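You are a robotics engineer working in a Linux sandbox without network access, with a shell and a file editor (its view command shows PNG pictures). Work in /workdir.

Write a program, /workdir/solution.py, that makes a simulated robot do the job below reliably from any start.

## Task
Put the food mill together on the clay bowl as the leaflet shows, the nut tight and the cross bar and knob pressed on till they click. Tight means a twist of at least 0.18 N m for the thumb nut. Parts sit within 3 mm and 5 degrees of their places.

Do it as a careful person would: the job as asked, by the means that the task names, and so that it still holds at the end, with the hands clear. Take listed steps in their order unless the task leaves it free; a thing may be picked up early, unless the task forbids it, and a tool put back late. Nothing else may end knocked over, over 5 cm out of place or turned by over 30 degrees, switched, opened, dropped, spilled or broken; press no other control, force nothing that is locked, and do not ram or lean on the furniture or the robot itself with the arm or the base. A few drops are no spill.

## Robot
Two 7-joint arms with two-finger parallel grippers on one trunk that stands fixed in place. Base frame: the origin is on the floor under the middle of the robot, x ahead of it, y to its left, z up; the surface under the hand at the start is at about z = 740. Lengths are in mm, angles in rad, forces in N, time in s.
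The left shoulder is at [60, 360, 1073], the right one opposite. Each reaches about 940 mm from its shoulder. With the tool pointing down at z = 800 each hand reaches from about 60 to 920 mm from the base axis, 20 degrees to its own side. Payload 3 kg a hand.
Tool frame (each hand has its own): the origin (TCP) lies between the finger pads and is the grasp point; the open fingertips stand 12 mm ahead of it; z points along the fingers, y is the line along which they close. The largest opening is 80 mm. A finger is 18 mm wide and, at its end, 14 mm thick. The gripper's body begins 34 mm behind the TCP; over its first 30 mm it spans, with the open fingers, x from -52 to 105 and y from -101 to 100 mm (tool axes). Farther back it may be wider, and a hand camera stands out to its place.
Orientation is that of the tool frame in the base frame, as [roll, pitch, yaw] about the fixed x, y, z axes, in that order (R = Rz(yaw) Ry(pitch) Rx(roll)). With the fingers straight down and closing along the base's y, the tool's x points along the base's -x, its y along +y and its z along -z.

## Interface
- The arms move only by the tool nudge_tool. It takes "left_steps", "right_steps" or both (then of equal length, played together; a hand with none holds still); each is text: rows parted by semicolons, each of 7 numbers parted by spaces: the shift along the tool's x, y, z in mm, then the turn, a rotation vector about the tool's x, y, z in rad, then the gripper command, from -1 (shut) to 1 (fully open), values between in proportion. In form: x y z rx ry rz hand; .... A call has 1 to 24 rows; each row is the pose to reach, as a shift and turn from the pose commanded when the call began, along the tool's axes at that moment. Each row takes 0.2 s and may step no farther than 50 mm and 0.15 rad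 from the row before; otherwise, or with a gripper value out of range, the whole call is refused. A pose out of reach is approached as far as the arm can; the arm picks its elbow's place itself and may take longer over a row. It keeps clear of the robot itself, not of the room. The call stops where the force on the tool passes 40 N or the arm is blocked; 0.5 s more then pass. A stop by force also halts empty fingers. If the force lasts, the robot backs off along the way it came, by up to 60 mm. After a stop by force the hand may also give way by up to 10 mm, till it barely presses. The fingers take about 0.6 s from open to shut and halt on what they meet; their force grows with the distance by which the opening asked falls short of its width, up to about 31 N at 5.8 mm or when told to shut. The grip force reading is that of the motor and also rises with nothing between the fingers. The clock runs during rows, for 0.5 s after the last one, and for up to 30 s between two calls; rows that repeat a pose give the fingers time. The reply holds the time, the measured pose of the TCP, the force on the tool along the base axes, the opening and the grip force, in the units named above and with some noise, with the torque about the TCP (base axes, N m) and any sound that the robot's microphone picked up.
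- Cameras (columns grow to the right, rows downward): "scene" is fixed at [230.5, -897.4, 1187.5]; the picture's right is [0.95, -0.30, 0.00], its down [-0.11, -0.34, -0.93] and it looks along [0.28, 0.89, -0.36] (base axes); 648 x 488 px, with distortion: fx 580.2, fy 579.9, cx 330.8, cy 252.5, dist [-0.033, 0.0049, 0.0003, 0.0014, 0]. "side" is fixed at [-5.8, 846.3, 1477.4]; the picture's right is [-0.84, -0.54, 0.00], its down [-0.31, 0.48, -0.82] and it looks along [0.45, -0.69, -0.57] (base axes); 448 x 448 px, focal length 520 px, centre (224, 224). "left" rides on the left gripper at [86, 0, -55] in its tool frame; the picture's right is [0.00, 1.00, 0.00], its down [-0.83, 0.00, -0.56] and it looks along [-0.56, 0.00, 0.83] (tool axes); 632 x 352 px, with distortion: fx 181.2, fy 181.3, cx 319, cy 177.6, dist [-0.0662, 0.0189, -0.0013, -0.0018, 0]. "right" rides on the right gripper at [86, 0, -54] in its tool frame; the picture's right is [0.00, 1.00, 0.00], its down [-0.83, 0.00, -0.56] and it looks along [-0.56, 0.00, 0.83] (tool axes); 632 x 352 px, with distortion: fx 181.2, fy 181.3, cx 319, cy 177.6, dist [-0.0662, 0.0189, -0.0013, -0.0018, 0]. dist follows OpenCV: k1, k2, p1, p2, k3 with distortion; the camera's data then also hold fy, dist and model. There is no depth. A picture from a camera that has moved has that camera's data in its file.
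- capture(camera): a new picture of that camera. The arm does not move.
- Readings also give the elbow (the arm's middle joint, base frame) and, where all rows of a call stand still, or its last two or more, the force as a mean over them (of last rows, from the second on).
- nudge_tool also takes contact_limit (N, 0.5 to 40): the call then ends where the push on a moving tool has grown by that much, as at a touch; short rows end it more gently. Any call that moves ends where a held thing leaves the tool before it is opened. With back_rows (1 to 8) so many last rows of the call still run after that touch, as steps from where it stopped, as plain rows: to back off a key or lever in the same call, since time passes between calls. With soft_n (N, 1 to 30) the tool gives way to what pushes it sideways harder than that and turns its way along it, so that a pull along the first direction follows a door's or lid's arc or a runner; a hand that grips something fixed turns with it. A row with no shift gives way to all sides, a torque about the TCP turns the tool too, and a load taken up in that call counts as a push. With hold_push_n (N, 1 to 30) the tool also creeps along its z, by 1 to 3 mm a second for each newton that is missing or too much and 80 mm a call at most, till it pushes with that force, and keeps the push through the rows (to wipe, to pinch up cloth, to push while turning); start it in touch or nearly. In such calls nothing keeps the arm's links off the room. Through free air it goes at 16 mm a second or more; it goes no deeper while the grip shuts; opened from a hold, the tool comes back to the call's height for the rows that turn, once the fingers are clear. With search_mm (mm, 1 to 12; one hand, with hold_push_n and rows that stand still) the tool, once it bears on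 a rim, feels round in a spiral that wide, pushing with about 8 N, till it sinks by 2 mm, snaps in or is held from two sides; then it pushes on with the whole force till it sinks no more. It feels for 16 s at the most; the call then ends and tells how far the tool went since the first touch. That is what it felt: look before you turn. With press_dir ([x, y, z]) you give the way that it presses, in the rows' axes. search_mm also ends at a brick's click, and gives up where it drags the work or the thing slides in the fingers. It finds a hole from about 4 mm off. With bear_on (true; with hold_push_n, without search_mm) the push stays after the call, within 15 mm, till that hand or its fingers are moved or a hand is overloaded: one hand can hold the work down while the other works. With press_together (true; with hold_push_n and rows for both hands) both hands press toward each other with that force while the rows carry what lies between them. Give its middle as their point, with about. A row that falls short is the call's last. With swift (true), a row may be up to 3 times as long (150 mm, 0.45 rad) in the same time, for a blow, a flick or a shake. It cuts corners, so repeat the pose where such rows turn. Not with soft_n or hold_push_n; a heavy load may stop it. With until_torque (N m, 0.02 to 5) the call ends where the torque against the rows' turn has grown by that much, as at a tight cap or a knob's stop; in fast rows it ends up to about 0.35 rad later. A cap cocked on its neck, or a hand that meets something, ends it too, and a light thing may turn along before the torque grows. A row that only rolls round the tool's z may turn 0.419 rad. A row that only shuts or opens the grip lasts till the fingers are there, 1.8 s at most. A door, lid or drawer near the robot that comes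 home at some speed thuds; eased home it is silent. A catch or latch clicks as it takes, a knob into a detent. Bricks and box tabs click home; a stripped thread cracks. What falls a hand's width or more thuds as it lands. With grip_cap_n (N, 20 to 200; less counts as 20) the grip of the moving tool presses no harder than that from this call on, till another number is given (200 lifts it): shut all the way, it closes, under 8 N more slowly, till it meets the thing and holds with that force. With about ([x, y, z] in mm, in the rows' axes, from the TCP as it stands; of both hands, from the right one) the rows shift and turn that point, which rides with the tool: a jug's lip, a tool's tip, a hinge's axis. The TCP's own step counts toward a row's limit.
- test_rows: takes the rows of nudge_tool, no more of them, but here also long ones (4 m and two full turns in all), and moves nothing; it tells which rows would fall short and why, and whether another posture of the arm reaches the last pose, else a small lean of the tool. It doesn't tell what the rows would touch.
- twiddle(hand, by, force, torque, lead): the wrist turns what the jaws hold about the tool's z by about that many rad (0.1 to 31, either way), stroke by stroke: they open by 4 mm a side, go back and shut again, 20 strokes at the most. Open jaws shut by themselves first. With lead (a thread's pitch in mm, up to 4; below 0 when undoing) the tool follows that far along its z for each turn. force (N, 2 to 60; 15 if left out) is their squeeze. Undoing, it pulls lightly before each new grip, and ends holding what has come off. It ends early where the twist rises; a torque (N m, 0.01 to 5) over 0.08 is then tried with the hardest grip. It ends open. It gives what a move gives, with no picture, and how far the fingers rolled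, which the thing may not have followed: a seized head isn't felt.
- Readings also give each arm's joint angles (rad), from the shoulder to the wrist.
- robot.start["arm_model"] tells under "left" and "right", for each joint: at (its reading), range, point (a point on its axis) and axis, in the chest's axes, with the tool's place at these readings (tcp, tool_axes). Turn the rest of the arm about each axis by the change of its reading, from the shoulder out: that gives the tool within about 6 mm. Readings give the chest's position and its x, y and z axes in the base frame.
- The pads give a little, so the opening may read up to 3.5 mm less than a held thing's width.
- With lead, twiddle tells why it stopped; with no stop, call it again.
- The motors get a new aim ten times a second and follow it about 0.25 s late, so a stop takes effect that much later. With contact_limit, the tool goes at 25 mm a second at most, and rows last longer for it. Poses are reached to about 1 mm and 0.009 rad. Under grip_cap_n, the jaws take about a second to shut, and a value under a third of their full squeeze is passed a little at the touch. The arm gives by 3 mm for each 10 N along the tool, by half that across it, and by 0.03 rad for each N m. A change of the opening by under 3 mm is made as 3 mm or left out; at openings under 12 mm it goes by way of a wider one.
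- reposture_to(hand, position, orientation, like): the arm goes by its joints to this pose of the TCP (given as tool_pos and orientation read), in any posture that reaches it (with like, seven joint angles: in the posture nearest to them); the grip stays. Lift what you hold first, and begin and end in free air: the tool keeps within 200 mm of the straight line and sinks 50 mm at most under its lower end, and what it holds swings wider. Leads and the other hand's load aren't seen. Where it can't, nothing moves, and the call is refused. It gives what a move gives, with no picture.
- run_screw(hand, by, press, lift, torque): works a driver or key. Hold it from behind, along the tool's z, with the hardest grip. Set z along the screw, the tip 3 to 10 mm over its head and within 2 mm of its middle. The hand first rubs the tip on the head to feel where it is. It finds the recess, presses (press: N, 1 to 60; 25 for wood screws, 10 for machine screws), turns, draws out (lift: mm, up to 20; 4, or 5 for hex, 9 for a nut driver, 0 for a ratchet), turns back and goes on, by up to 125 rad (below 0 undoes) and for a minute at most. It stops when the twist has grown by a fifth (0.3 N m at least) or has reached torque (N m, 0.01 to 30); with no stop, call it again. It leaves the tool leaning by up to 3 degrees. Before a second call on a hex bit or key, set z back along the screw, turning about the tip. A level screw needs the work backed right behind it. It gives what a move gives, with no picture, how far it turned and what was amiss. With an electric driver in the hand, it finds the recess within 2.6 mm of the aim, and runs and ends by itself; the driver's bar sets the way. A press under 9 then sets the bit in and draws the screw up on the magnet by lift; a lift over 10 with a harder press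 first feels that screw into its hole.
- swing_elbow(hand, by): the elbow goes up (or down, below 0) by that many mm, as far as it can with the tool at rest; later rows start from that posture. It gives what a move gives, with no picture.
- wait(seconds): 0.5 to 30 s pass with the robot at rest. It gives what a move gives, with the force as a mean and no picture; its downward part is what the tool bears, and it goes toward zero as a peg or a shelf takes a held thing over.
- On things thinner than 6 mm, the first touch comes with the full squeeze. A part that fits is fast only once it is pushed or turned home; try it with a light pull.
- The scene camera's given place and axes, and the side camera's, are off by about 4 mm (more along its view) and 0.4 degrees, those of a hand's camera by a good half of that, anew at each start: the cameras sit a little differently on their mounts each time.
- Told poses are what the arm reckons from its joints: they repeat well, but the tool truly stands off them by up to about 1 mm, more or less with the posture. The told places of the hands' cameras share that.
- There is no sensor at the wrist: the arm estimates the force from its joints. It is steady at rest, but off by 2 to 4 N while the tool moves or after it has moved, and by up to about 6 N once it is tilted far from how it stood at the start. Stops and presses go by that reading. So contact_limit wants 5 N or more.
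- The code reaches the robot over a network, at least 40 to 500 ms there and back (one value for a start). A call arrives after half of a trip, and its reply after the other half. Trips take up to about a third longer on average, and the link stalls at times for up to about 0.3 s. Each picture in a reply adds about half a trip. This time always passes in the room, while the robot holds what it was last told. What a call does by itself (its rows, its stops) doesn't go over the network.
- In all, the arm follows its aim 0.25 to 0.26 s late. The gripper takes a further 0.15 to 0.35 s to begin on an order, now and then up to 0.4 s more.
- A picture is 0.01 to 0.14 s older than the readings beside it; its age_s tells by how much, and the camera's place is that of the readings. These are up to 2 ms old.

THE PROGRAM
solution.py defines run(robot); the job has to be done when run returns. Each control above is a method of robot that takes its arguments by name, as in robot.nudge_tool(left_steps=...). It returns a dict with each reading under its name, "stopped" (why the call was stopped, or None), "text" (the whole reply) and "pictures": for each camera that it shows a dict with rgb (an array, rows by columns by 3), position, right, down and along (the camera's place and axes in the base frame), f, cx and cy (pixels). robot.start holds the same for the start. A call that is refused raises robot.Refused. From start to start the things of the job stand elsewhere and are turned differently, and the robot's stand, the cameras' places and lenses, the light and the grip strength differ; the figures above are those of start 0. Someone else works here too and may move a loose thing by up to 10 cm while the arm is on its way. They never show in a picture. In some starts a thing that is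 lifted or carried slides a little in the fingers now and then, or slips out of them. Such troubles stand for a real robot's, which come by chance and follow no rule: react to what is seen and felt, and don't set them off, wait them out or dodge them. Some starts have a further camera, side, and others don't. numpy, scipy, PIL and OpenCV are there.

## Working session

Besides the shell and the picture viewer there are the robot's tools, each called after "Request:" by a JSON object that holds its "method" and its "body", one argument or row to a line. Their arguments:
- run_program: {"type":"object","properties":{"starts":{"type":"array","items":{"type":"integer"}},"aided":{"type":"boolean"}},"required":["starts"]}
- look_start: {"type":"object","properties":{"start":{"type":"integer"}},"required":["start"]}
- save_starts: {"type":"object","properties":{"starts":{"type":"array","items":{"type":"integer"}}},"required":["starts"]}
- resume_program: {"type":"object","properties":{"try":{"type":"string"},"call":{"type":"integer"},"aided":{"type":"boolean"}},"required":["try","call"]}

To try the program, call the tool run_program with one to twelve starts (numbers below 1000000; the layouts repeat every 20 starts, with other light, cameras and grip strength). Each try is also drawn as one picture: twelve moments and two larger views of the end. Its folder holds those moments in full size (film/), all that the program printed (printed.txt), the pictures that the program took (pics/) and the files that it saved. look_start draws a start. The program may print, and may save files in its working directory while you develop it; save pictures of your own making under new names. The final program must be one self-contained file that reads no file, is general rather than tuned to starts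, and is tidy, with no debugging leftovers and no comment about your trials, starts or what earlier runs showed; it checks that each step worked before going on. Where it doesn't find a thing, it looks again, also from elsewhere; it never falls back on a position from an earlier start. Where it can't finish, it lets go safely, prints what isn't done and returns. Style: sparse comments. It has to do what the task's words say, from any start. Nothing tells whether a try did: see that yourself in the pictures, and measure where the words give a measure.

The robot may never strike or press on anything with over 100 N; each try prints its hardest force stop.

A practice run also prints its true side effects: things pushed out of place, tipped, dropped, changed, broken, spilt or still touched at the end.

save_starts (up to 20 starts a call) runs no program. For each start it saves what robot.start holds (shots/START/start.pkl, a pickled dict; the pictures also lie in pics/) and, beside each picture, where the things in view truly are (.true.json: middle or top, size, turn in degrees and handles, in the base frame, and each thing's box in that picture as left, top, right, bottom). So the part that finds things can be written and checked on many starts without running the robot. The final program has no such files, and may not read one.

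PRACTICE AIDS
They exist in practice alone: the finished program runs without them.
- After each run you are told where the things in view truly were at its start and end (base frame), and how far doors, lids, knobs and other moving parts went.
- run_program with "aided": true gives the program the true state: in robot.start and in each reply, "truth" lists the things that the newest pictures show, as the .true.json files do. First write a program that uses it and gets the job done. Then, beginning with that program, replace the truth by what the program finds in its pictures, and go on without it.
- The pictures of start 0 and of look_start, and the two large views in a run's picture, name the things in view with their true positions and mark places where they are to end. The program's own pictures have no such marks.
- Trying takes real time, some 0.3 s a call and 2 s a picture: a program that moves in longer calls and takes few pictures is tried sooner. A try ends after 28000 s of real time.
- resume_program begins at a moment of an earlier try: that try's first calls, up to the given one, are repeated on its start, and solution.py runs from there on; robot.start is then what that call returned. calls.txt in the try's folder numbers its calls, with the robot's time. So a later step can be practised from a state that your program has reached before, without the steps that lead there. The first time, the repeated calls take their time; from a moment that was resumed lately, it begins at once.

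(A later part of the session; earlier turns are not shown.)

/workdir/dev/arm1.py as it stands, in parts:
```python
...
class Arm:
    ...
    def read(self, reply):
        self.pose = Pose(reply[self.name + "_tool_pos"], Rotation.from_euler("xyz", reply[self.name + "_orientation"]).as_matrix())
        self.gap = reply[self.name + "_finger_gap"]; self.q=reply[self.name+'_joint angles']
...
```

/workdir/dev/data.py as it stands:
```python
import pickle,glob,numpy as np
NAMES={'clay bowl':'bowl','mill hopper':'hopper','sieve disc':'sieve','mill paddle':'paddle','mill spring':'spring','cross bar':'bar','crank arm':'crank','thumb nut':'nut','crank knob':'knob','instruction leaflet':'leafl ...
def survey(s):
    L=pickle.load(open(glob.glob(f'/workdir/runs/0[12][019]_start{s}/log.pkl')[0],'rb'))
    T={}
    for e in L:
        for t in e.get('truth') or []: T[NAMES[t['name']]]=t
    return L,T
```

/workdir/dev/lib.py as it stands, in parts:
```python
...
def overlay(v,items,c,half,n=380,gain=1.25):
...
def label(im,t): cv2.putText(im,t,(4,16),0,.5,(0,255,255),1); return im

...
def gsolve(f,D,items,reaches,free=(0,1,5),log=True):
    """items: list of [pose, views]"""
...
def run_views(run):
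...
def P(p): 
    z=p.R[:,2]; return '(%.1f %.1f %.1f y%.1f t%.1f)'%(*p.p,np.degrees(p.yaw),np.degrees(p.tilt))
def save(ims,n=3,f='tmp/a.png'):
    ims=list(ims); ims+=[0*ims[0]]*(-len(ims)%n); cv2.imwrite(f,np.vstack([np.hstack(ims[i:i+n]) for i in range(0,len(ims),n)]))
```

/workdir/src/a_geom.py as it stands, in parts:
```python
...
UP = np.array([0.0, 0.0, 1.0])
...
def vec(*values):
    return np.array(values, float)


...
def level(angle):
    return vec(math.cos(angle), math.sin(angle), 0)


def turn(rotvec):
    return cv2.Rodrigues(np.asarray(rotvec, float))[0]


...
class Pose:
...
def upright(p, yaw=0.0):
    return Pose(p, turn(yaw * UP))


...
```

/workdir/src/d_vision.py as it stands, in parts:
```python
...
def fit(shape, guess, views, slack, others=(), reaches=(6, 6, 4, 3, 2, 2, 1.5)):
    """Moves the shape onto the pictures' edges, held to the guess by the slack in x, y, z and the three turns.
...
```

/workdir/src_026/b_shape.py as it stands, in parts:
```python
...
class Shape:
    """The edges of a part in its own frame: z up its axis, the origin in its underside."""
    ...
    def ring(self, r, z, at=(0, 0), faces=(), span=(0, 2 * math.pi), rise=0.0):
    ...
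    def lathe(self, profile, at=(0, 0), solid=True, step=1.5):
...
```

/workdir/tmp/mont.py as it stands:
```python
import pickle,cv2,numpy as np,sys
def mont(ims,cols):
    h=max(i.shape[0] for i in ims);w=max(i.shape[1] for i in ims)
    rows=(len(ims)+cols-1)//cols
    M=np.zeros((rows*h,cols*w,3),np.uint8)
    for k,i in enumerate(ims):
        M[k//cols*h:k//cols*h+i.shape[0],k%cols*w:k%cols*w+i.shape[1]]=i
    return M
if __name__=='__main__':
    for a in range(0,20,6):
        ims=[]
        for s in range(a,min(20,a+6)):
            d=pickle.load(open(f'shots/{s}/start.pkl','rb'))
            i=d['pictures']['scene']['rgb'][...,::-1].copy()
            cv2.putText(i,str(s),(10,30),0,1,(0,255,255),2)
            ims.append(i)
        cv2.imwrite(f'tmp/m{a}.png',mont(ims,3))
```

Request:
{"method": "run_program", "body": {
  "starts": [33,26,0,16,35],
  "aided": true
}}

```text
start 33: the program ran to its end; ended at 1176 s after 627 calls; force stops 0; side effects: none; picture: runs/031_start33/film.png
truly, at the start (base frame, mm): clay bowl middle [673.0, 138.0, 781.0], turned -90.0 degrees; mill hopper middle [738.0, 450.0, 780.0], turned 57.0 degrees; sieve disc middle [441.0, 266.0, 750.0], turned 76.0 degrees; mill paddle middle [622.0, -67.0, 786.0], turned -87.0 degrees; mill spring middle [724.0, -124.0, 757.0], turned 51.0 degrees; crank arm middle [395.0, -107.0, 768.0], turned -67.0 degrees; cross bar middle [474.0, -90.0, 759.0], turned -88.0 degrees; thumb nut middle [300.0, -196.0, 747.0], turned -129.0 degrees; crank knob middle [603.0, -191.0, 759.0], turned -28.0 degrees; wide drying board middle [434.0, -112.0, 748.0], turned -88.0 degrees; instruction leaflet middle [872.0, -234.0, 873.0], turned -88.0 degrees
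truly, at the end (base frame, mm): clay bowl middle [674.0, 137.0, 781.0], turned -91.0 degrees; mill hopper middle [634.0, 150.0, 832.0], turned -109.0 degrees; sieve disc middle [675.0, 136.0, 805.0], turned -35.0 degrees; mill paddle middle [674.0, 136.0, 843.0], turned 71.0 degrees; mill spring middle [674.0, 136.0, 843.0], turned 77.0 degrees; crank arm middle [664.0, 104.0, 884.0], turned -108.0 degrees; cross bar middle [675.0, 136.0, 865.0], turned -109.0 degrees; thumb nut middle [674.0, 136.0, 887.0], turned 20.0 degrees; crank knob middle [654.0, 71.0, 898.0], turned -119.0 degrees
Trying again: the knob has shifted in the fingers.
The food mill stands assembled on the bowl.
cpu 90

start 26: the program ran to its end; ended at 853 s after 456 calls; force stops 0; side effects: none; picture: runs/031_start26/film.png
truly, at the start (base frame, mm): clay bowl middle [638.0, 16.0, 781.0], turned -89.0 degrees; mill hopper middle [621.0, 342.0, 780.0], turned -151.0 degrees; sieve disc middle [466.0, 51.0, 750.0], turned 180.0 degrees; mill paddle middle [868.0, 27.0, 786.0], turned 151.0 degrees; mill spring middle [683.0, -313.0, 757.0], turned -28.0 degrees; crank arm middle [687.0, -136.0, 753.0], turned -23.0 degrees; cross bar middle [541.0, -214.0, 759.0], turned -85.0 degrees; thumb nut middle [797.0, -389.0, 747.0], turned -118.0 degrees; crank knob middle [677.0, -433.0, 759.0], turned 36.0 degrees; wide drying board middle [503.0, -238.0, 748.0], turned -85.0 degrees
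truly, at the end (base frame, mm): clay bowl middle [638.0, 16.0, 781.0], turned -89.0 degrees; mill hopper middle [602.0, -3.0, 832.0], turned -60.0 degrees; sieve disc middle [639.0, 19.0, 805.0], turned 121.0 degrees; mill paddle middle [639.0, 19.0, 843.0], turned -60.0 degrees; mill spring middle [639.0, 19.0, 843.0], turned -59.0 degrees; crank arm middle [656.0, -10.0, 884.0], turned -60.0 degrees; cross bar middle [639.0, 18.0, 865.0], turned -60.0 degrees; thumb nut middle [480.0, 215.0, 747.0], turned 10.0 degrees; crank knob middle [677.0, -433.0, 759.0], turned 36.0 degrees
Trying again: the hopper slipped out of the fingers.
Trying again: there is no way to take the paddle.
Trying again: there is no way to take the paddle.
Trying again: the nut slipped out of the fingers.
Trying again: there is no way to take the nut.
Trying again: there is no way to take the nut.
Trying again: there is no way to take the nut.
Stopped because there is no way to take the nut. Not done: fit the nut, fit the knob, tighten the nut, centre the mill.
cpu 176

start 0: the program ran to its end; ended at 874 s after 568 calls; force stops 0; side effects: none; picture: runs/031_start0/film.png
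truly, at the start (base frame, mm): clay bowl middle [462.0, 95.0, 781.0], turned -90.0 degrees; mill hopper middle [576.0, 420.0, 780.0], turned -176.0 degrees; sieve disc middle [353.0, 308.0, 750.0], turned -17.0 degrees; mill paddle middle [580.0, -110.0, 786.0], turned -90.0 degrees; mill spring middle [275.0, -260.0, 757.0], turned 86.0 degrees; crank arm middle [664.0, -91.0, 753.0], turned -77.0 degrees; cross bar middle [468.0, -207.0, 759.0], turned -96.0 degrees; thumb nut middle [551.0, -404.0, 747.0], turned 120.0 degrees; crank knob middle [618.0, -319.0, 759.0], turned -21.0 degrees; wide drying board middle [426.0, -223.0, 748.0], turned -96.0 degrees; instruction leaflet middle [826.0, -194.0, 873.0], turned -90.0 degrees
truly, at the end (base frame, mm): clay bowl middle [462.0, 95.0, 781.0], turned -90.0 degrees; mill hopper middle [422.0, 83.0, 832.0], turned -73.0 degrees; sieve disc middle [462.0, 96.0, 805.0], turned -93.0 degrees; mill paddle middle [462.0, 95.0, 843.0], turned -84.0 degrees; mill spring middle [462.0, 96.0, 843.0], turned 1.0 degrees; crank arm middle [471.0, 62.0, 884.0], turned -76.0 degrees; cross bar middle [462.0, 95.0, 865.0], turned -73.0 degrees; thumb nut middle [462.0, 95.0, 887.0], turned -24.0 degrees; crank knob middle [479.0, 29.0, 898.0], turned -8.0 degrees
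The food mill stands assembled on the bowl.
cpu 92

start 16: the program ran to its end; ended at 899 s after 572 calls; force stops 0; side effects: none; picture: runs/031_start16/film.png
truly, at the start (base frame, mm): clay bowl middle [551.0, 23.0, 781.0], turned -175.0 degrees; mill hopper middle [458.0, 345.0, 780.0], turned 8.0 degrees; sieve disc middle [352.0, 22.0, 750.0], turned 115.0 degrees; mill paddle middle [564.0, -208.0, 786.0], turned 163.0 degrees; mill spring middle [285.0, -235.0, 757.0], turned 119.0 degrees; crank arm middle [487.0, -447.0, 753.0], turned -9.0 degrees; cross bar middle [440.0, -215.0, 759.0], turned -90.0 degrees; thumb nut middle [662.0, -326.0, 747.0], turned -139.0 degrees; crank knob middle [580.0, -378.0, 759.0], turned -38.0 degrees; wide drying board middle [400.0, -235.0, 748.0], turned -90.0 degrees; instruction leaflet middle [810.0, -276.0, 873.0], turned -87.0 degrees
truly, at the end (base frame, mm): clay bowl middle [551.0, 23.0, 781.0], turned -175.0 degrees; mill hopper middle [593.0, 23.0, 832.0], turned 90.0 degrees; sieve disc middle [550.0, 24.0, 805.0], turned -130.0 degrees; mill paddle middle [550.0, 24.0, 843.0], turned 82.0 degrees; mill spring middle [550.0, 24.0, 843.0], turned 39.0 degrees; crank arm middle [551.0, 58.0, 884.0], turned 88.0 degrees; cross bar middle [551.0, 23.0, 865.0], turned -91.0 degrees; thumb nut middle [550.0, 24.0, 887.0], turned -176.0 degrees; crank knob middle [552.0, 92.0, 898.0], turned 67.0 degrees
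The food mill stands assembled on the bowl.
cpu 88

start 35: the program ran to its end; ended at 863 s after 553 calls; force stops 0; side effects: none; picture: runs/031_start35/film.png
truly, at the start (base frame, mm): clay bowl middle [572.0, 41.0, 781.0], turned -95.0 degrees; mill hopper middle [472.0, 355.0, 780.0], turned 3.0 degrees; sieve disc middle [389.0, 46.0, 750.0], turned -77.0 degrees; mill paddle middle [643.0, -188.0, 786.0], turned 174.0 degrees; mill spring middle [563.0, -118.0, 757.0], turned 94.0 degrees; crank arm middle [598.0, -398.0, 763.0], turned -16.0 degrees; cross bar middle [488.0, -223.0, 759.0], turned -90.0 degrees; thumb nut middle [634.0, -414.0, 747.0], turned 29.0 degrees; crank knob middle [327.0, -140.0, 759.0], turned 137.0 degrees; wide drying board middle [448.0, -242.0, 748.0], turned -90.0 degrees; instruction leaflet middle [849.0, -247.0, 873.0], turned -89.0 degrees
truly, at the end (base frame, mm): clay bowl middle [572.0, 41.0, 781.0], turned -95.0 degrees; mill hopper middle [613.0, 52.0, 832.0], turned 104.0 degrees; sieve disc middle [572.0, 43.0, 805.0], turned 164.0 degrees; mill paddle middle [572.0, 43.0, 843.0], turned -84.0 degrees; mill spring middle [572.0, 43.0, 843.0], turned 53.0 degrees; crank arm middle [565.0, 76.0, 884.0], turned 103.0 degrees; cross bar middle [572.0, 42.0, 865.0], turned -77.0 degrees; thumb nut middle [572.0, 43.0, 887.0], turned -170.0 degrees; crank knob middle [557.0, 109.0, 898.0], turned -105.0 degrees
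Trying again: there is no way to take the nut.
Trying again: there is no way to take the nut.
The food mill stands assembled on the bowl.
cpu 114
```

```bash
cd /workdir; grep -v '^      \.' runs/031_start26/log.txt | grep -E 'yaws|options|relays|TROUBLE|SLIP|search (nut|paddle|hopper)|grasp' | cut -c1-170; echo; grep -v '^      \.' runs/031_start35/log.txt | grep -E 'nut' | cut -c1-170 | head -14; echo;  grep -v '^      \.' runs/031_start33/log.txt | grep -E 'knob' | cut -c1-220
```

```text
  39.5 #21 search hopper 0.85 (639.0 304.9 739.0 y-151.3 t0.1,0.2)  TRUE(641.6 304.8 740 y-151 t0)
  39.5 #21 search paddle 0.64 (866.3 26.2 736.6 y151.3 t0.3,-0.0)  TRUE(868.0 27.0 740 y151 t0)
  39.5 #21 search nut 0.82 (794.9 -390.9 739.6 y0.0 t-0.1,-0.0)  TRUE(797.0 -389.0 740 y-118 t0)
  39.5 #21 yaws [[20.40 300] [20.60 285] [29.70 75] [30.40 60]] 
  39.5 #22 options hopper 24 [[3.00 left] [3.00 left]] 
  90.7 #31 search hopper 1.10 (641.9 305.8 740.6 y-151.1 t-0.1,-0.2)  TRUE(641.6 304.8 740 y-151 t0)
  94.9 #34 grasp hopper (679.5 237.0 797.3 y-151.1 t10.8,-20.0)  TRUE(641.6 304.8 740 y-151 t0)
 102.0 #38 TROUBLE the hopper slipped out of the fingers 
 102.0 #38 SLIP hopper (637.3 287.7 839.8 y-144.5 t-0.0,-0.3)  TRUE(641.6 304.8 740 y-151 t0)
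 117.4 #46 search hopper 1.05 (652.5 275.0 740.3 y-155.0 t0.1,-0.2)  TRUE(654.0 274.5 740 y-155 t0)
 117.4 #46 options hopper 25 [[3.00 left] [3.10 left]] 
 131.0 #54 search hopper 1.08 (654.1 275.2 740.4 y-155.4 t-0.1,-0.3)  TRUE(654.0 274.5 740 y-155 t0)
 134.5 #57 grasp hopper (703.8 214.6 797.2 y-140.4 t14.3,-17.7)  TRUE(654.0 274.5 740 y-155 t0)
 167.3 #78 options sieve 52 [[4.50 left] [4.60 right]] 
 177.6 #88 grasp sieve (465.4 51.3 757.8 y-30.0 t0.4,-0.2)  TRUE(466.0 51.0 740 y180 t0)
 204.5 #108 options paddle 0 [] 
 204.5 #108 TROUBLE there is no way to take the paddle 
 213.0 #111 options paddle 0 [] 
 213.0 #111 TROUBLE there is no way to take the paddle 
 251.9 #131 search paddle 0.62 (866.2 26.3 737.7 y151.9 t0.1,0.0)  TRUE(868.0 27.0 740 y151 t0)
 251.9 #131 search nut 0.79 (794.9 -390.7 739.7 y0.0 t-0.1,-0.1)  TRUE(797.0 -389.0 740 y-118 t0)
 251.9 #131 options paddle 1 [[12.60 left]] 
 251.9 #131 relays paddle [[14.90 left] [15.00 left]] 
 302.2 #141 search paddle 0.97 (868.3 26.2 739.9 y151.4 t-0.3,0.2)  TRUE(868.0 27.0 740 y151 t0)
 305.9 #144 grasp paddle (867.9 26.4 805.2 y136.4 t-25.3,24.1)  TRUE(868.0 27.0 740 y151 t0)
 341.7 #167 options spring 120 [[2.90 right] [2.90 right]] 
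 359.6 #178 grasp spring (684.1 -312.8 762.0 y0.0 t0.0,-0.0)  TRUE(683.0 -313.0 740 y-28 t0)
 390.1 #199 options bar 47 [[3.40 right] [3.70 right]] 
 406.2 #209 grasp bar (540.1 -214.7 768.1 y94.6 t-0.2,-0.1)  TRUE(541.0 -214.0 755 y-85 t0)
 496.0 #272 options crank 15 [[6.70 right] [6.80 right]] 
 509.2 #282 grasp crank (689.6 -137.0 756.5 y157.1 t23.0,-9.7)  TRUE(656.0 -122.8 740 y-23 t0)
 534.0 #300 options nut 34 [[2.40 right] [2.50 right]] 
 547.7 #308 search nut 1.12 (795.9 -389.3 739.7 y-0.0 t-0.4,-0.1)  TRUE(797.0 -389.0 740 y-118 t0)
 551.1 #311 grasp nut (795.8 -389.4 753.7 y0.0 t-0.4,-0.1)  TRUE(797.0 -389.0 740 y-118 t0)
 558.0 #315 TROUBLE the nut slipped out of the fingers 
 558.0 #315 SLIP nut (789.0 -341.2 787.8 y-3.4 t-0.2,-0.1)  TRUE(797.0 -389.0 740 y-118 t0)
 565.5 #322 search nut 0.67 (801.7 -382.0 753.4 y-35.9 t-31.7,-46.7)  TRUE(808.0 -373.0 735 y-26 t90)
 565.5 #322 options nut 1 [] 
 565.5 #322 relays nut [] 
 565.5 #322 relays nut [[16.90 right] [16.90 right]] 
 585.5 #330 search nut 0.75 (804.2 -381.5 755.1 y-30.9 t-24.4,-50.6)  TRUE(808.0 -373.0 735 y-26 t90)
 587.1 #331 grasp nut (808.6 -373.6 762.2 y157.7 t-24.9,22.2)  TRUE(808.0 -373.0 735 y-26 t90)
 610.3 #341 options nut 90 [] 
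 610.3 #341 relays nut [[5.30 left] [5.30 left]] 
 629.7 #350 search nut 0.79 (480.7 214.6 738.1 y-0.0 t-10.2,-6.5)  TRUE(476.0 210.0 735 y-30 t90)
 629.7 #350 options nut 4 [[3.50 left] [3.50 left]] 
 650.0 #359 search nut 0.76 (473.1 203.4 752.7 y-28.7 t-27.6,-50.2)  TRUE(476.0 210.0 735 y-30 t90)
 650.0 #359 options nut 90 [] 
 650.0 #359 relays nut [[5.30 left] [5.40 left]] 
 660.6 #366 search nut 0.78 (471.9 202.6 754.5 y-26.6 t-27.3,-49.7)  TRUE(476.0 210.0 735 y-30 t90)
 664.1 #369 grasp nut (474.4 207.1 757.3 y-118.7 t-14.1,-25.5)  TRUE(476.0 210.0 735 y-30 t90)
 681.1 #378 options nut 221 [[2.10 left] [2.10 left]] 
 688.5 #385 search nut 0.91 (481.4 215.3 737.0 y-0.0 t0.0,-0.0)  TRUE(480.0 215.0 740 y10 t180)
 688.5 #385 options nut 11 [[3.60 left] [3.60 left]] 
 703.0 #393 search nut 0.89 (479.3 216.4 736.5 y-0.0 t-0.0,-0.1)  TRUE(480.0 215.0 740 y10 t180)
 703.0 #393 options nut 0 [] 
 703.0 #393 TROUBLE there is no way to take the nut 
 749.4 #416 search nut 0.80 (481.5 218.3 737.1 y-0.0 t-12.4,-8.2)  TRUE(480.0 215.0 740 y10 t180)
 749.4 #416 options nut 0 [] 
 749.4 #416 TROUBLE there is no way to take the nut 
 801.1 #436 search nut 0.70 (477.6 216.2 736.9 y0.0 t-0.1,-0.0)  TRUE(480.0 215.0 740 y10 t180)
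 801.1 #436 options nut 0 [] 
 801.1 #436 TROUBLE there is no way to take the nut 
 852.4 #456 search nut 0.77 (482.1 217.7 736.6 y-0.0 t-12.8,-4.7)  TRUE(480.0 215.0 740 y10 t180)
 852.4 #456 options nut 0 [] 
 852.4 #456 TROUBLE there is no way to take the nut 

  40.7 #21 search nut 0.54 (518.5 -190.6 758.0 y97.6 t51.6,2.1)  TRUE(634.0 -414.0 740 y29 t0)
 351.7 #205 options nut 0 [] 
 351.7 #205 TROUBLE there is no way to take the nut 
 359.1 #207 options nut 0 [] 
 359.1 #207 TROUBLE there is no way to take the nut 
 398.5 #227 search nut 0.98 (633.8 -414.6 740.3 y-0.0 t-0.0,0.0)  TRUE(634.0 -414.0 740 y31 t0)
 398.5 #227 options nut 128 [[2.00 right] [2.00 right]] 
 426.0 #235 search nut 1.01 (633.7 -414.6 740.4 y0.0 t-0.0,-0.2)  TRUE(634.0 -414.0 740 y31 t0)
 428.4 #237 grasp nut (633.7 -414.6 754.4 y120.0 t-0.0,-0.2)  TRUE(634.0 -414.0 740 y31 t0)
 445.0 #247 hold nut (0.2 0.0 13.9 y120.0 t-0.1,-0.0) [0.68 (0.3 0.0 14.2 y120.0 t0.8,0.0)] [0.69 (0.2 0.1 14.3 y120.0 t0.9,0.2)] 
 445.0 #247 seat nut (572.2 42.1 886.2 y-60.8 t0.0,0.0) (572.3 42.2 900.4 y59.2 t-0.5,-0.7)  TRUE(574.0 41.0 916 y-29 t0)
 450.6 #251 down nut [0.00 0.00 0.00] -0.88  TRUE(574.0 41.0 916 y-29 t0)
 456.2 #257 inspect nut 0.70 1.52 (572.0 42.3 886.3 y-60.6 t0.0,0.0) (572.4 42.0 885.8 y-60.6 t-0.2,-1.1)  TRUE(573.0 42.0 885 y-30 t0)
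 765.7 #493 inspect nut 0.68 1.53 (569.2 45.2 880.3 y-61.4 t0.0,0.0) (568.9 45.2 879.3 y-61.4 t-1.5,0.2)  TRUE(569.0 46.0 879 y-169 t0)

  49.6 #21 search knob 1.02 (602.8 -193.2 740.3 y0.0 t-0.0,-0.0)  TRUE(603.0 -191.0 740 y-28 t0)
 943.6 #508 options knob 229 [[2.30 right] [2.30 right]] 
 962.1 #516 search knob 1.24 (603.4 -190.8 741.4 y-0.0 t-0.2,0.2)  TRUE(603.0 -191.0 740 y-28 t0)
 967.4 #519 grasp knob (603.3 -190.7 769.4 y75.0 t-0.2,0.2)  TRUE(603.0 -191.0 740 y-28 t0)
 988.9 #529 hold knob (-0.1 0.0 27.1 y75.0 t-0.2,-0.0) [0.27 (0.3 0.2 28.4 y75.0 t-1.2,0.0)] [0.72 (-0.2 3.7 28.7 y75.0 t0.4,8.0)] 
 988.9 #529 TROUBLE the knob has shifted in the fingers 
1001.0 #533 hold knob (-0.4 3.7 28.7 y75.0 t0.0,8.0) [0.88 (-0.6 3.8 28.8 y75.0 t0.0,8.0)] [0.86 (-0.4 3.8 28.7 y75.0 t0.2,7.9)] 
1015.7 #538 options knob 249 [[2.20 left] [2.20 left]] 
1032.8 #546 search knob 1.09 (581.5 -106.4 740.5 y-0.0 t-0.2,0.1)  TRUE(581.0 -106.0 740 y-25 t0)
1037.9 #549 grasp knob (581.4 -106.3 768.5 y-0.0 t-0.2,0.1)  TRUE(581.0 -106.0 740 y-25 t0)
1058.5 #559 hold knob (0.2 0.0 27.9 y0.0 t0.1,-0.0) [0.87 (0.2 -0.2 27.4 y0.0 t0.0,-0.1)] [0.88 (0.2 -0.2 27.3 y0.0 t-0.4,-0.5)] 
1058.5 #559 seat knob (652.3 67.0 880.5 y-93.6 t0.0,0.0) (652.5 66.8 907.9 y-93.6 t-0.1,-0.0)  TRUE(652.0 67.0 918 y-118 t1)
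1069.2 #564 down knob [0.00 0.00 0.00] 0.72  TRUE(652.0 67.0 918 y-118 t1)
1079.7 #571 inspect knob 0.61 1.34 (652.2 66.7 880.5 y-93.5 t0.0,0.0) (652.6 66.8 881.0 y-93.5 t-0.5,0.4)  TRUE(652.0 67.0 879 y-118 t0)
```

```bash
cd /workdir && for s in 33 26 0 16 35; do echo "== $s"; grep -v '^      \.' runs/031_start$s/log.txt | awk '$3=="inspect"{printf "%s %s/%s; ",$4,$5,$6} $3=="bowl"{printf "bowl %s; ",$5} END{print ""}';  grep -v '^      \.' runs/031_start$s/log.txt | awk '$3=="down"{c[$4]++} $3=="press"{p=p" "$4 $6} END{for(k in c) if(c[k]>1) printf "%s taps %d; ",k,c[k]; print p}'; grep ' stroke ' runs/031_start$s/log.txt | tail -5 | awk '{$1="";$2="";$3="";$NF=""; printf "%s",$0} END{print ""}'; done
```

```text
== 33
hopper 0.57/1.16; sieve 0.64/0.47; paddle 0.47/0.48; spring 0.38/0.74; bar 0.57/1.37; crank 0.62/0.83; nut 0.61/1.37; nut 0.64/1.50; knob 0.61/1.34; bowl 0.32; bowl 0.32; bowl 0.33; bowl 0.31; 
 14132.6 18132.6 22snap 14snap
   29 [0.02 -0.06 -0.04 -0.03 0.03 0.03 0.06 0.04]    30 [0.18 0.15 0.16 0.20 0.21 0.25 0.23 0.16]    31 [-0.09 0.25 0.31]    32 [0.18 0.10 0.37]    33 [0.12 0.04 0.29] 
== 26
hopper 0.69/1.15; sieve 0.77/0.72; paddle 0.68/0.67; spring 0.57/0.92; bar 0.65/1.45; crank 0.67/0.84; 
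bar taps 17;  1417.7 1817.8 22snap

== 0
hopper 0.68/1.30; sieve 0.66/0.64; paddle 0.58/0.58; spring 0.58/0.92; bar 0.53/1.30; crank 0.58/0.63; nut 0.64/1.47; nut 0.80/1.66; nut 0.79/1.65; knob 0.50/1.22; bowl 0.42; bowl 0.42; 
 14snap 14snap
   28 [0.28]    29 [0.18 0.21 0.23 0.21 0.22 0.25 0.21 0.01]    30 [0.34]    31 [0.20 0.40]    32 [0.00 0.39] 
== 16
hopper 0.72/1.37; sieve 0.70/0.58; paddle 0.55/0.57; spring 0.49/0.79; bar 0.63/1.50; crank 0.55/0.84; nut 0.68/1.39; nut 0.75/1.61; knob 0.67/1.51; bowl 0.39; bowl 0.39; 
 14snap 1489.8 1889.8 22snap
   26 [0.18]    27 [0.05 -0.02 0.05 0.10 0.12 0.10 0.14 0.18]    28 [0.18 0.17 0.20 0.24 0.26 0.30]    29 [0.27 0.35]    30 [-0.09 0.35] 
== 35
hopper 0.63/1.42; sieve 0.62/0.49; paddle 0.64/0.64; spring 0.40/0.83; bar 0.59/1.42; crank 0.61/0.73; nut 0.70/1.52; nut 0.68/1.53; knob 0.35/1.10; bowl 0.42; bowl 0.42; 
 14snap 14snap
   27 [0.09 0.16]    28 [0.14 0.17 0.16 0.16 0.17 0.23 0.24 0.24]    29 [0.12 0.05 0.31]    30 [0.24 0.19 0.05 0.36]    31 [0.21 0.26 0.31] 
```

```bash
cd /workdir && cat > tmp/t1.py <<'E'
exec(open('dev/lib.py').read())
R={e['n']:e for e in run_views('031_start26')}
ims=[]
for n,c in ((306,(796,-389,747)),(308,(796,-389,747)),(322,(808,-373,752)),(348,(476,210,752)),(350,(476,210,752)),(357,(476,210,752)),(359,(476,210,752)),(366,(476,210,752)),(383,(480,215,747)),(385,(480,215,747)),(391,(480,215,747)),(393,(480,215,747))):
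    if n in R: ims.append(label(overlay(R[n]['v'],[],c,26,n=300),str(n)))
save(ims,6)
E
python3 tmp/t1.py; grep -v '^      \.' runs/031_start26/log.txt | grep -E ' bar |paddle|mill' | sed -n '/hold bar/,/inspect bar/p' | cut -c1-190 | awk '$3!="down" || NR<7 || NR>19'
```

```text
 420.0 #218 hold bar (-0.2 0.0 12.8 y0.0 t0.0,-0.0) [0.79 (-0.4 0.1 13.3 y0.2 t0.2,0.2)] [0.80 (-0.4 0.2 13.4 y0.2 t0.2,1.3)] 
 420.0 #218 mill hopper 0.66 (638.3 16.5 791.7 y-59.9 t-0.1,-0.0)  TRUE(637.8 16.3 791 y-60 t0)
 420.0 #218 refine paddle 0.65 (637.8 18.3 797.3 y-60.1 t0.0,-0.0)  TRUE(638.0 19.0 797 y-60 t0)
 420.0 #218 seat bar (638.1 17.4 861.7 y120.1 t0.0,0.0) (638.3 17.1 875.0 y120.3 t-0.1,-0.2)  TRUE(638.0 18.0 909 y-60 t0)
 428.0 #222 down bar [0.00 0.00 0.00] 9.01  TRUE(638.0 18.0 909 y-60 t0)
 430.6 #224 down bar [1.20 0.00 0.00] 8.91  TRUE(638.0 18.0 909 y-60 t0)
 468.0 #252 down bar [1.63 -1.63 0.00] 9.81  TRUE(638.0 18.0 909 y-60 t0)
 474.9 #259 hold bar (-0.5 0.1 13.3 y0.2 t-0.1,0.2) [0.79 (-0.5 0.1 13.3 y0.3 t0.0,0.4)] [0.81 (-0.5 0.2 13.3 y0.3 t0.1,1.5)] 
 474.9 #259 mill hopper 0.66 (638.1 17.1 791.7 y-59.8 t-0.1,0.0)  TRUE(637.4 17.9 791 y-59 t0)
 474.9 #259 refine paddle 0.70 (638.4 17.8 797.2 y-60.0 t-0.0,-0.0)  TRUE(638.0 18.0 797 y-60 t0)
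 474.9 #259 seat bar (638.2 17.5 861.7 y120.2 t0.0,0.0) (638.5 17.1 875.0 y120.5 t-0.2,-0.4)  TRUE(638.0 18.0 910 y-60 t0)
 483.0 #263 down bar [0.00 0.00 0.00] 0.37  TRUE(638.0 18.0 910 y-60 t0)
 496.0 #272 mill hopper 0.53 (639.1 18.1 791.4 y-60.3 t-0.1,-0.1)  TRUE(638.8 18.3 791 y-60 t0)
 496.0 #272 inspect bar 0.65 1.45 (639.3 18.5 861.4 y119.7 t0.0,0.0) (639.1 17.8 860.8 y120.2 t-3.3,-1.8)  TRUE(639.0 18.0 861 y-60 t0)
```

View /workdir/tmp/a.png

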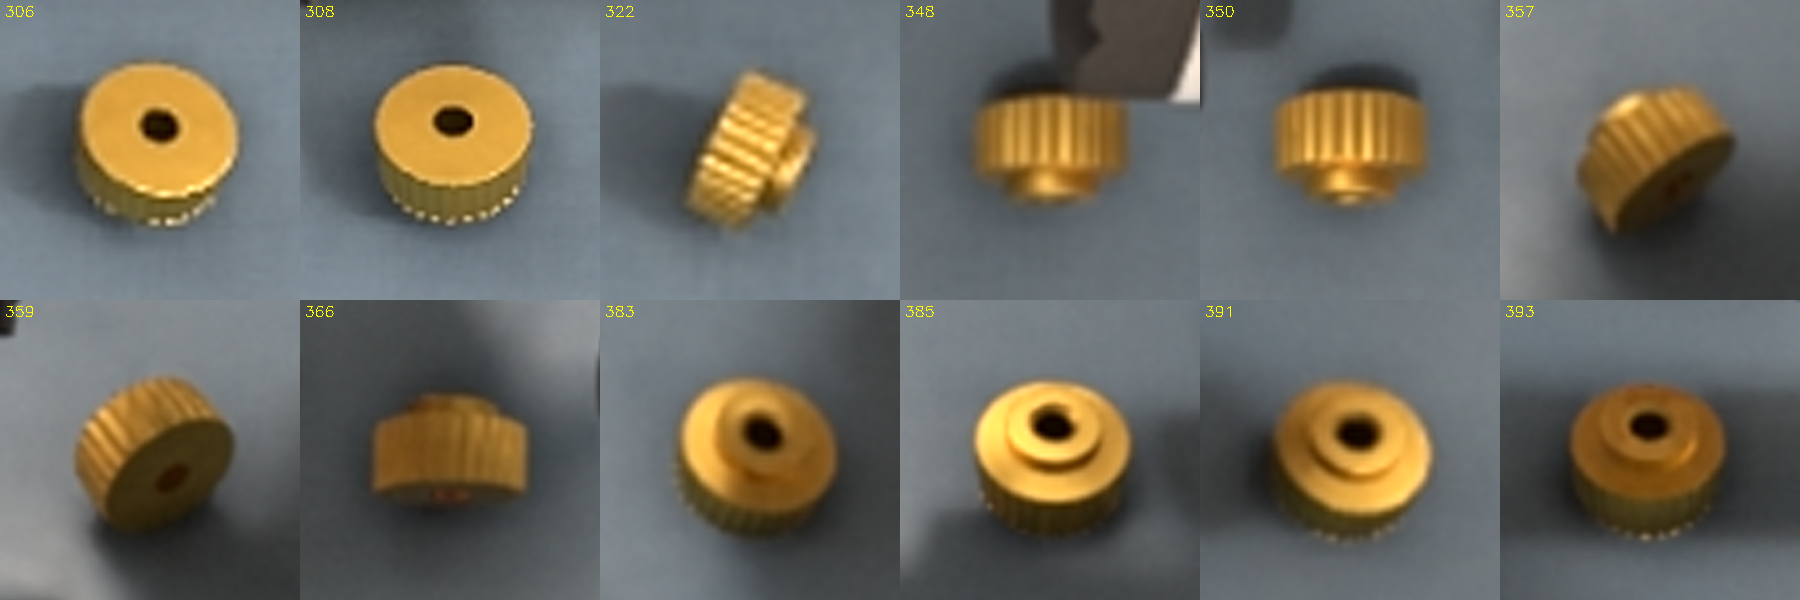

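```bash
cd /workdir && cat > tmp/t1.py <<'E'
exec(open('dev/lib.py').read())
R={e['n']:e for e in run_views('031_start26')}
def f(r=12.7,h=15,rc=7.3,hc=4,rh=3.25):
    s=Shape().lathe([(rc,0),(rc,hc)]).lathe([(r,hc),(r,h)]).ring(r,h).ring(rh,h).ring(r,hc).ring(rc,0).ring(rh,0)
    s.discs=np.vstack([s.discs,[0,0,r,hc],[0,0,rc,0]]); return s
D=dict(r=12.7,rc=7.3,hc=4,rh=3.25)
def lie(c,a):
    z=level(np.radians(a)); x=np.cross(UP,z); R_=np.c_[x,np.cross(z,x),z]; return Pose(vec(*c)-7.5*z,R_)
items=[[Pose((480,215,755),turn([np.pi,0,0])),[R[n]['v'] for n in (381,383,385,389,391,393) if n in R]],
 [lie((476,210,752.7),-120),[R[n]['v'] for n in (346,348,350,355,357,359,362,364,366) if n in R]],
 [upright((796,-389.3,740)),[R[n]['v'] for n in (304,306,308) if n in R]]]
for a in (-120,60): print(a,fit(f(),lie((476,210,752.7),a),items[1][1],(3,3,3,.1,.1,.1))[0])
items[1][0]=max((fit(f(),lie((476,210,752.7),a),items[1][1],(3,3,3,.1,.1,.1)) for a in (-120,60)),key=first)[1]
gsolve(f,D,items,(4,3,2,2,1.5,1.5),free=(0,1,2,3,4,5))
for p,_ in items: print(P(p))
save([overlay(v,[(f(**D),p)],p((0,0,7.5)),24,n=300) for p,V in items for v in V[::2]][:12],6)
E
python3 tmp/t1.py
```

```text
-120 0.32380567221303885
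60 0.436058067645092
{'r': 12.83, 'rc': 7.57, 'hc': 4.06, 'rh': 3.21} res 0.30
(480.1 215.5 754.1 y-69.4 t179.6)
(472.5 203.2 751.0 y125.5 t89.4)
(796.1 -389.3 739.4 y0.1 t0.7)
```

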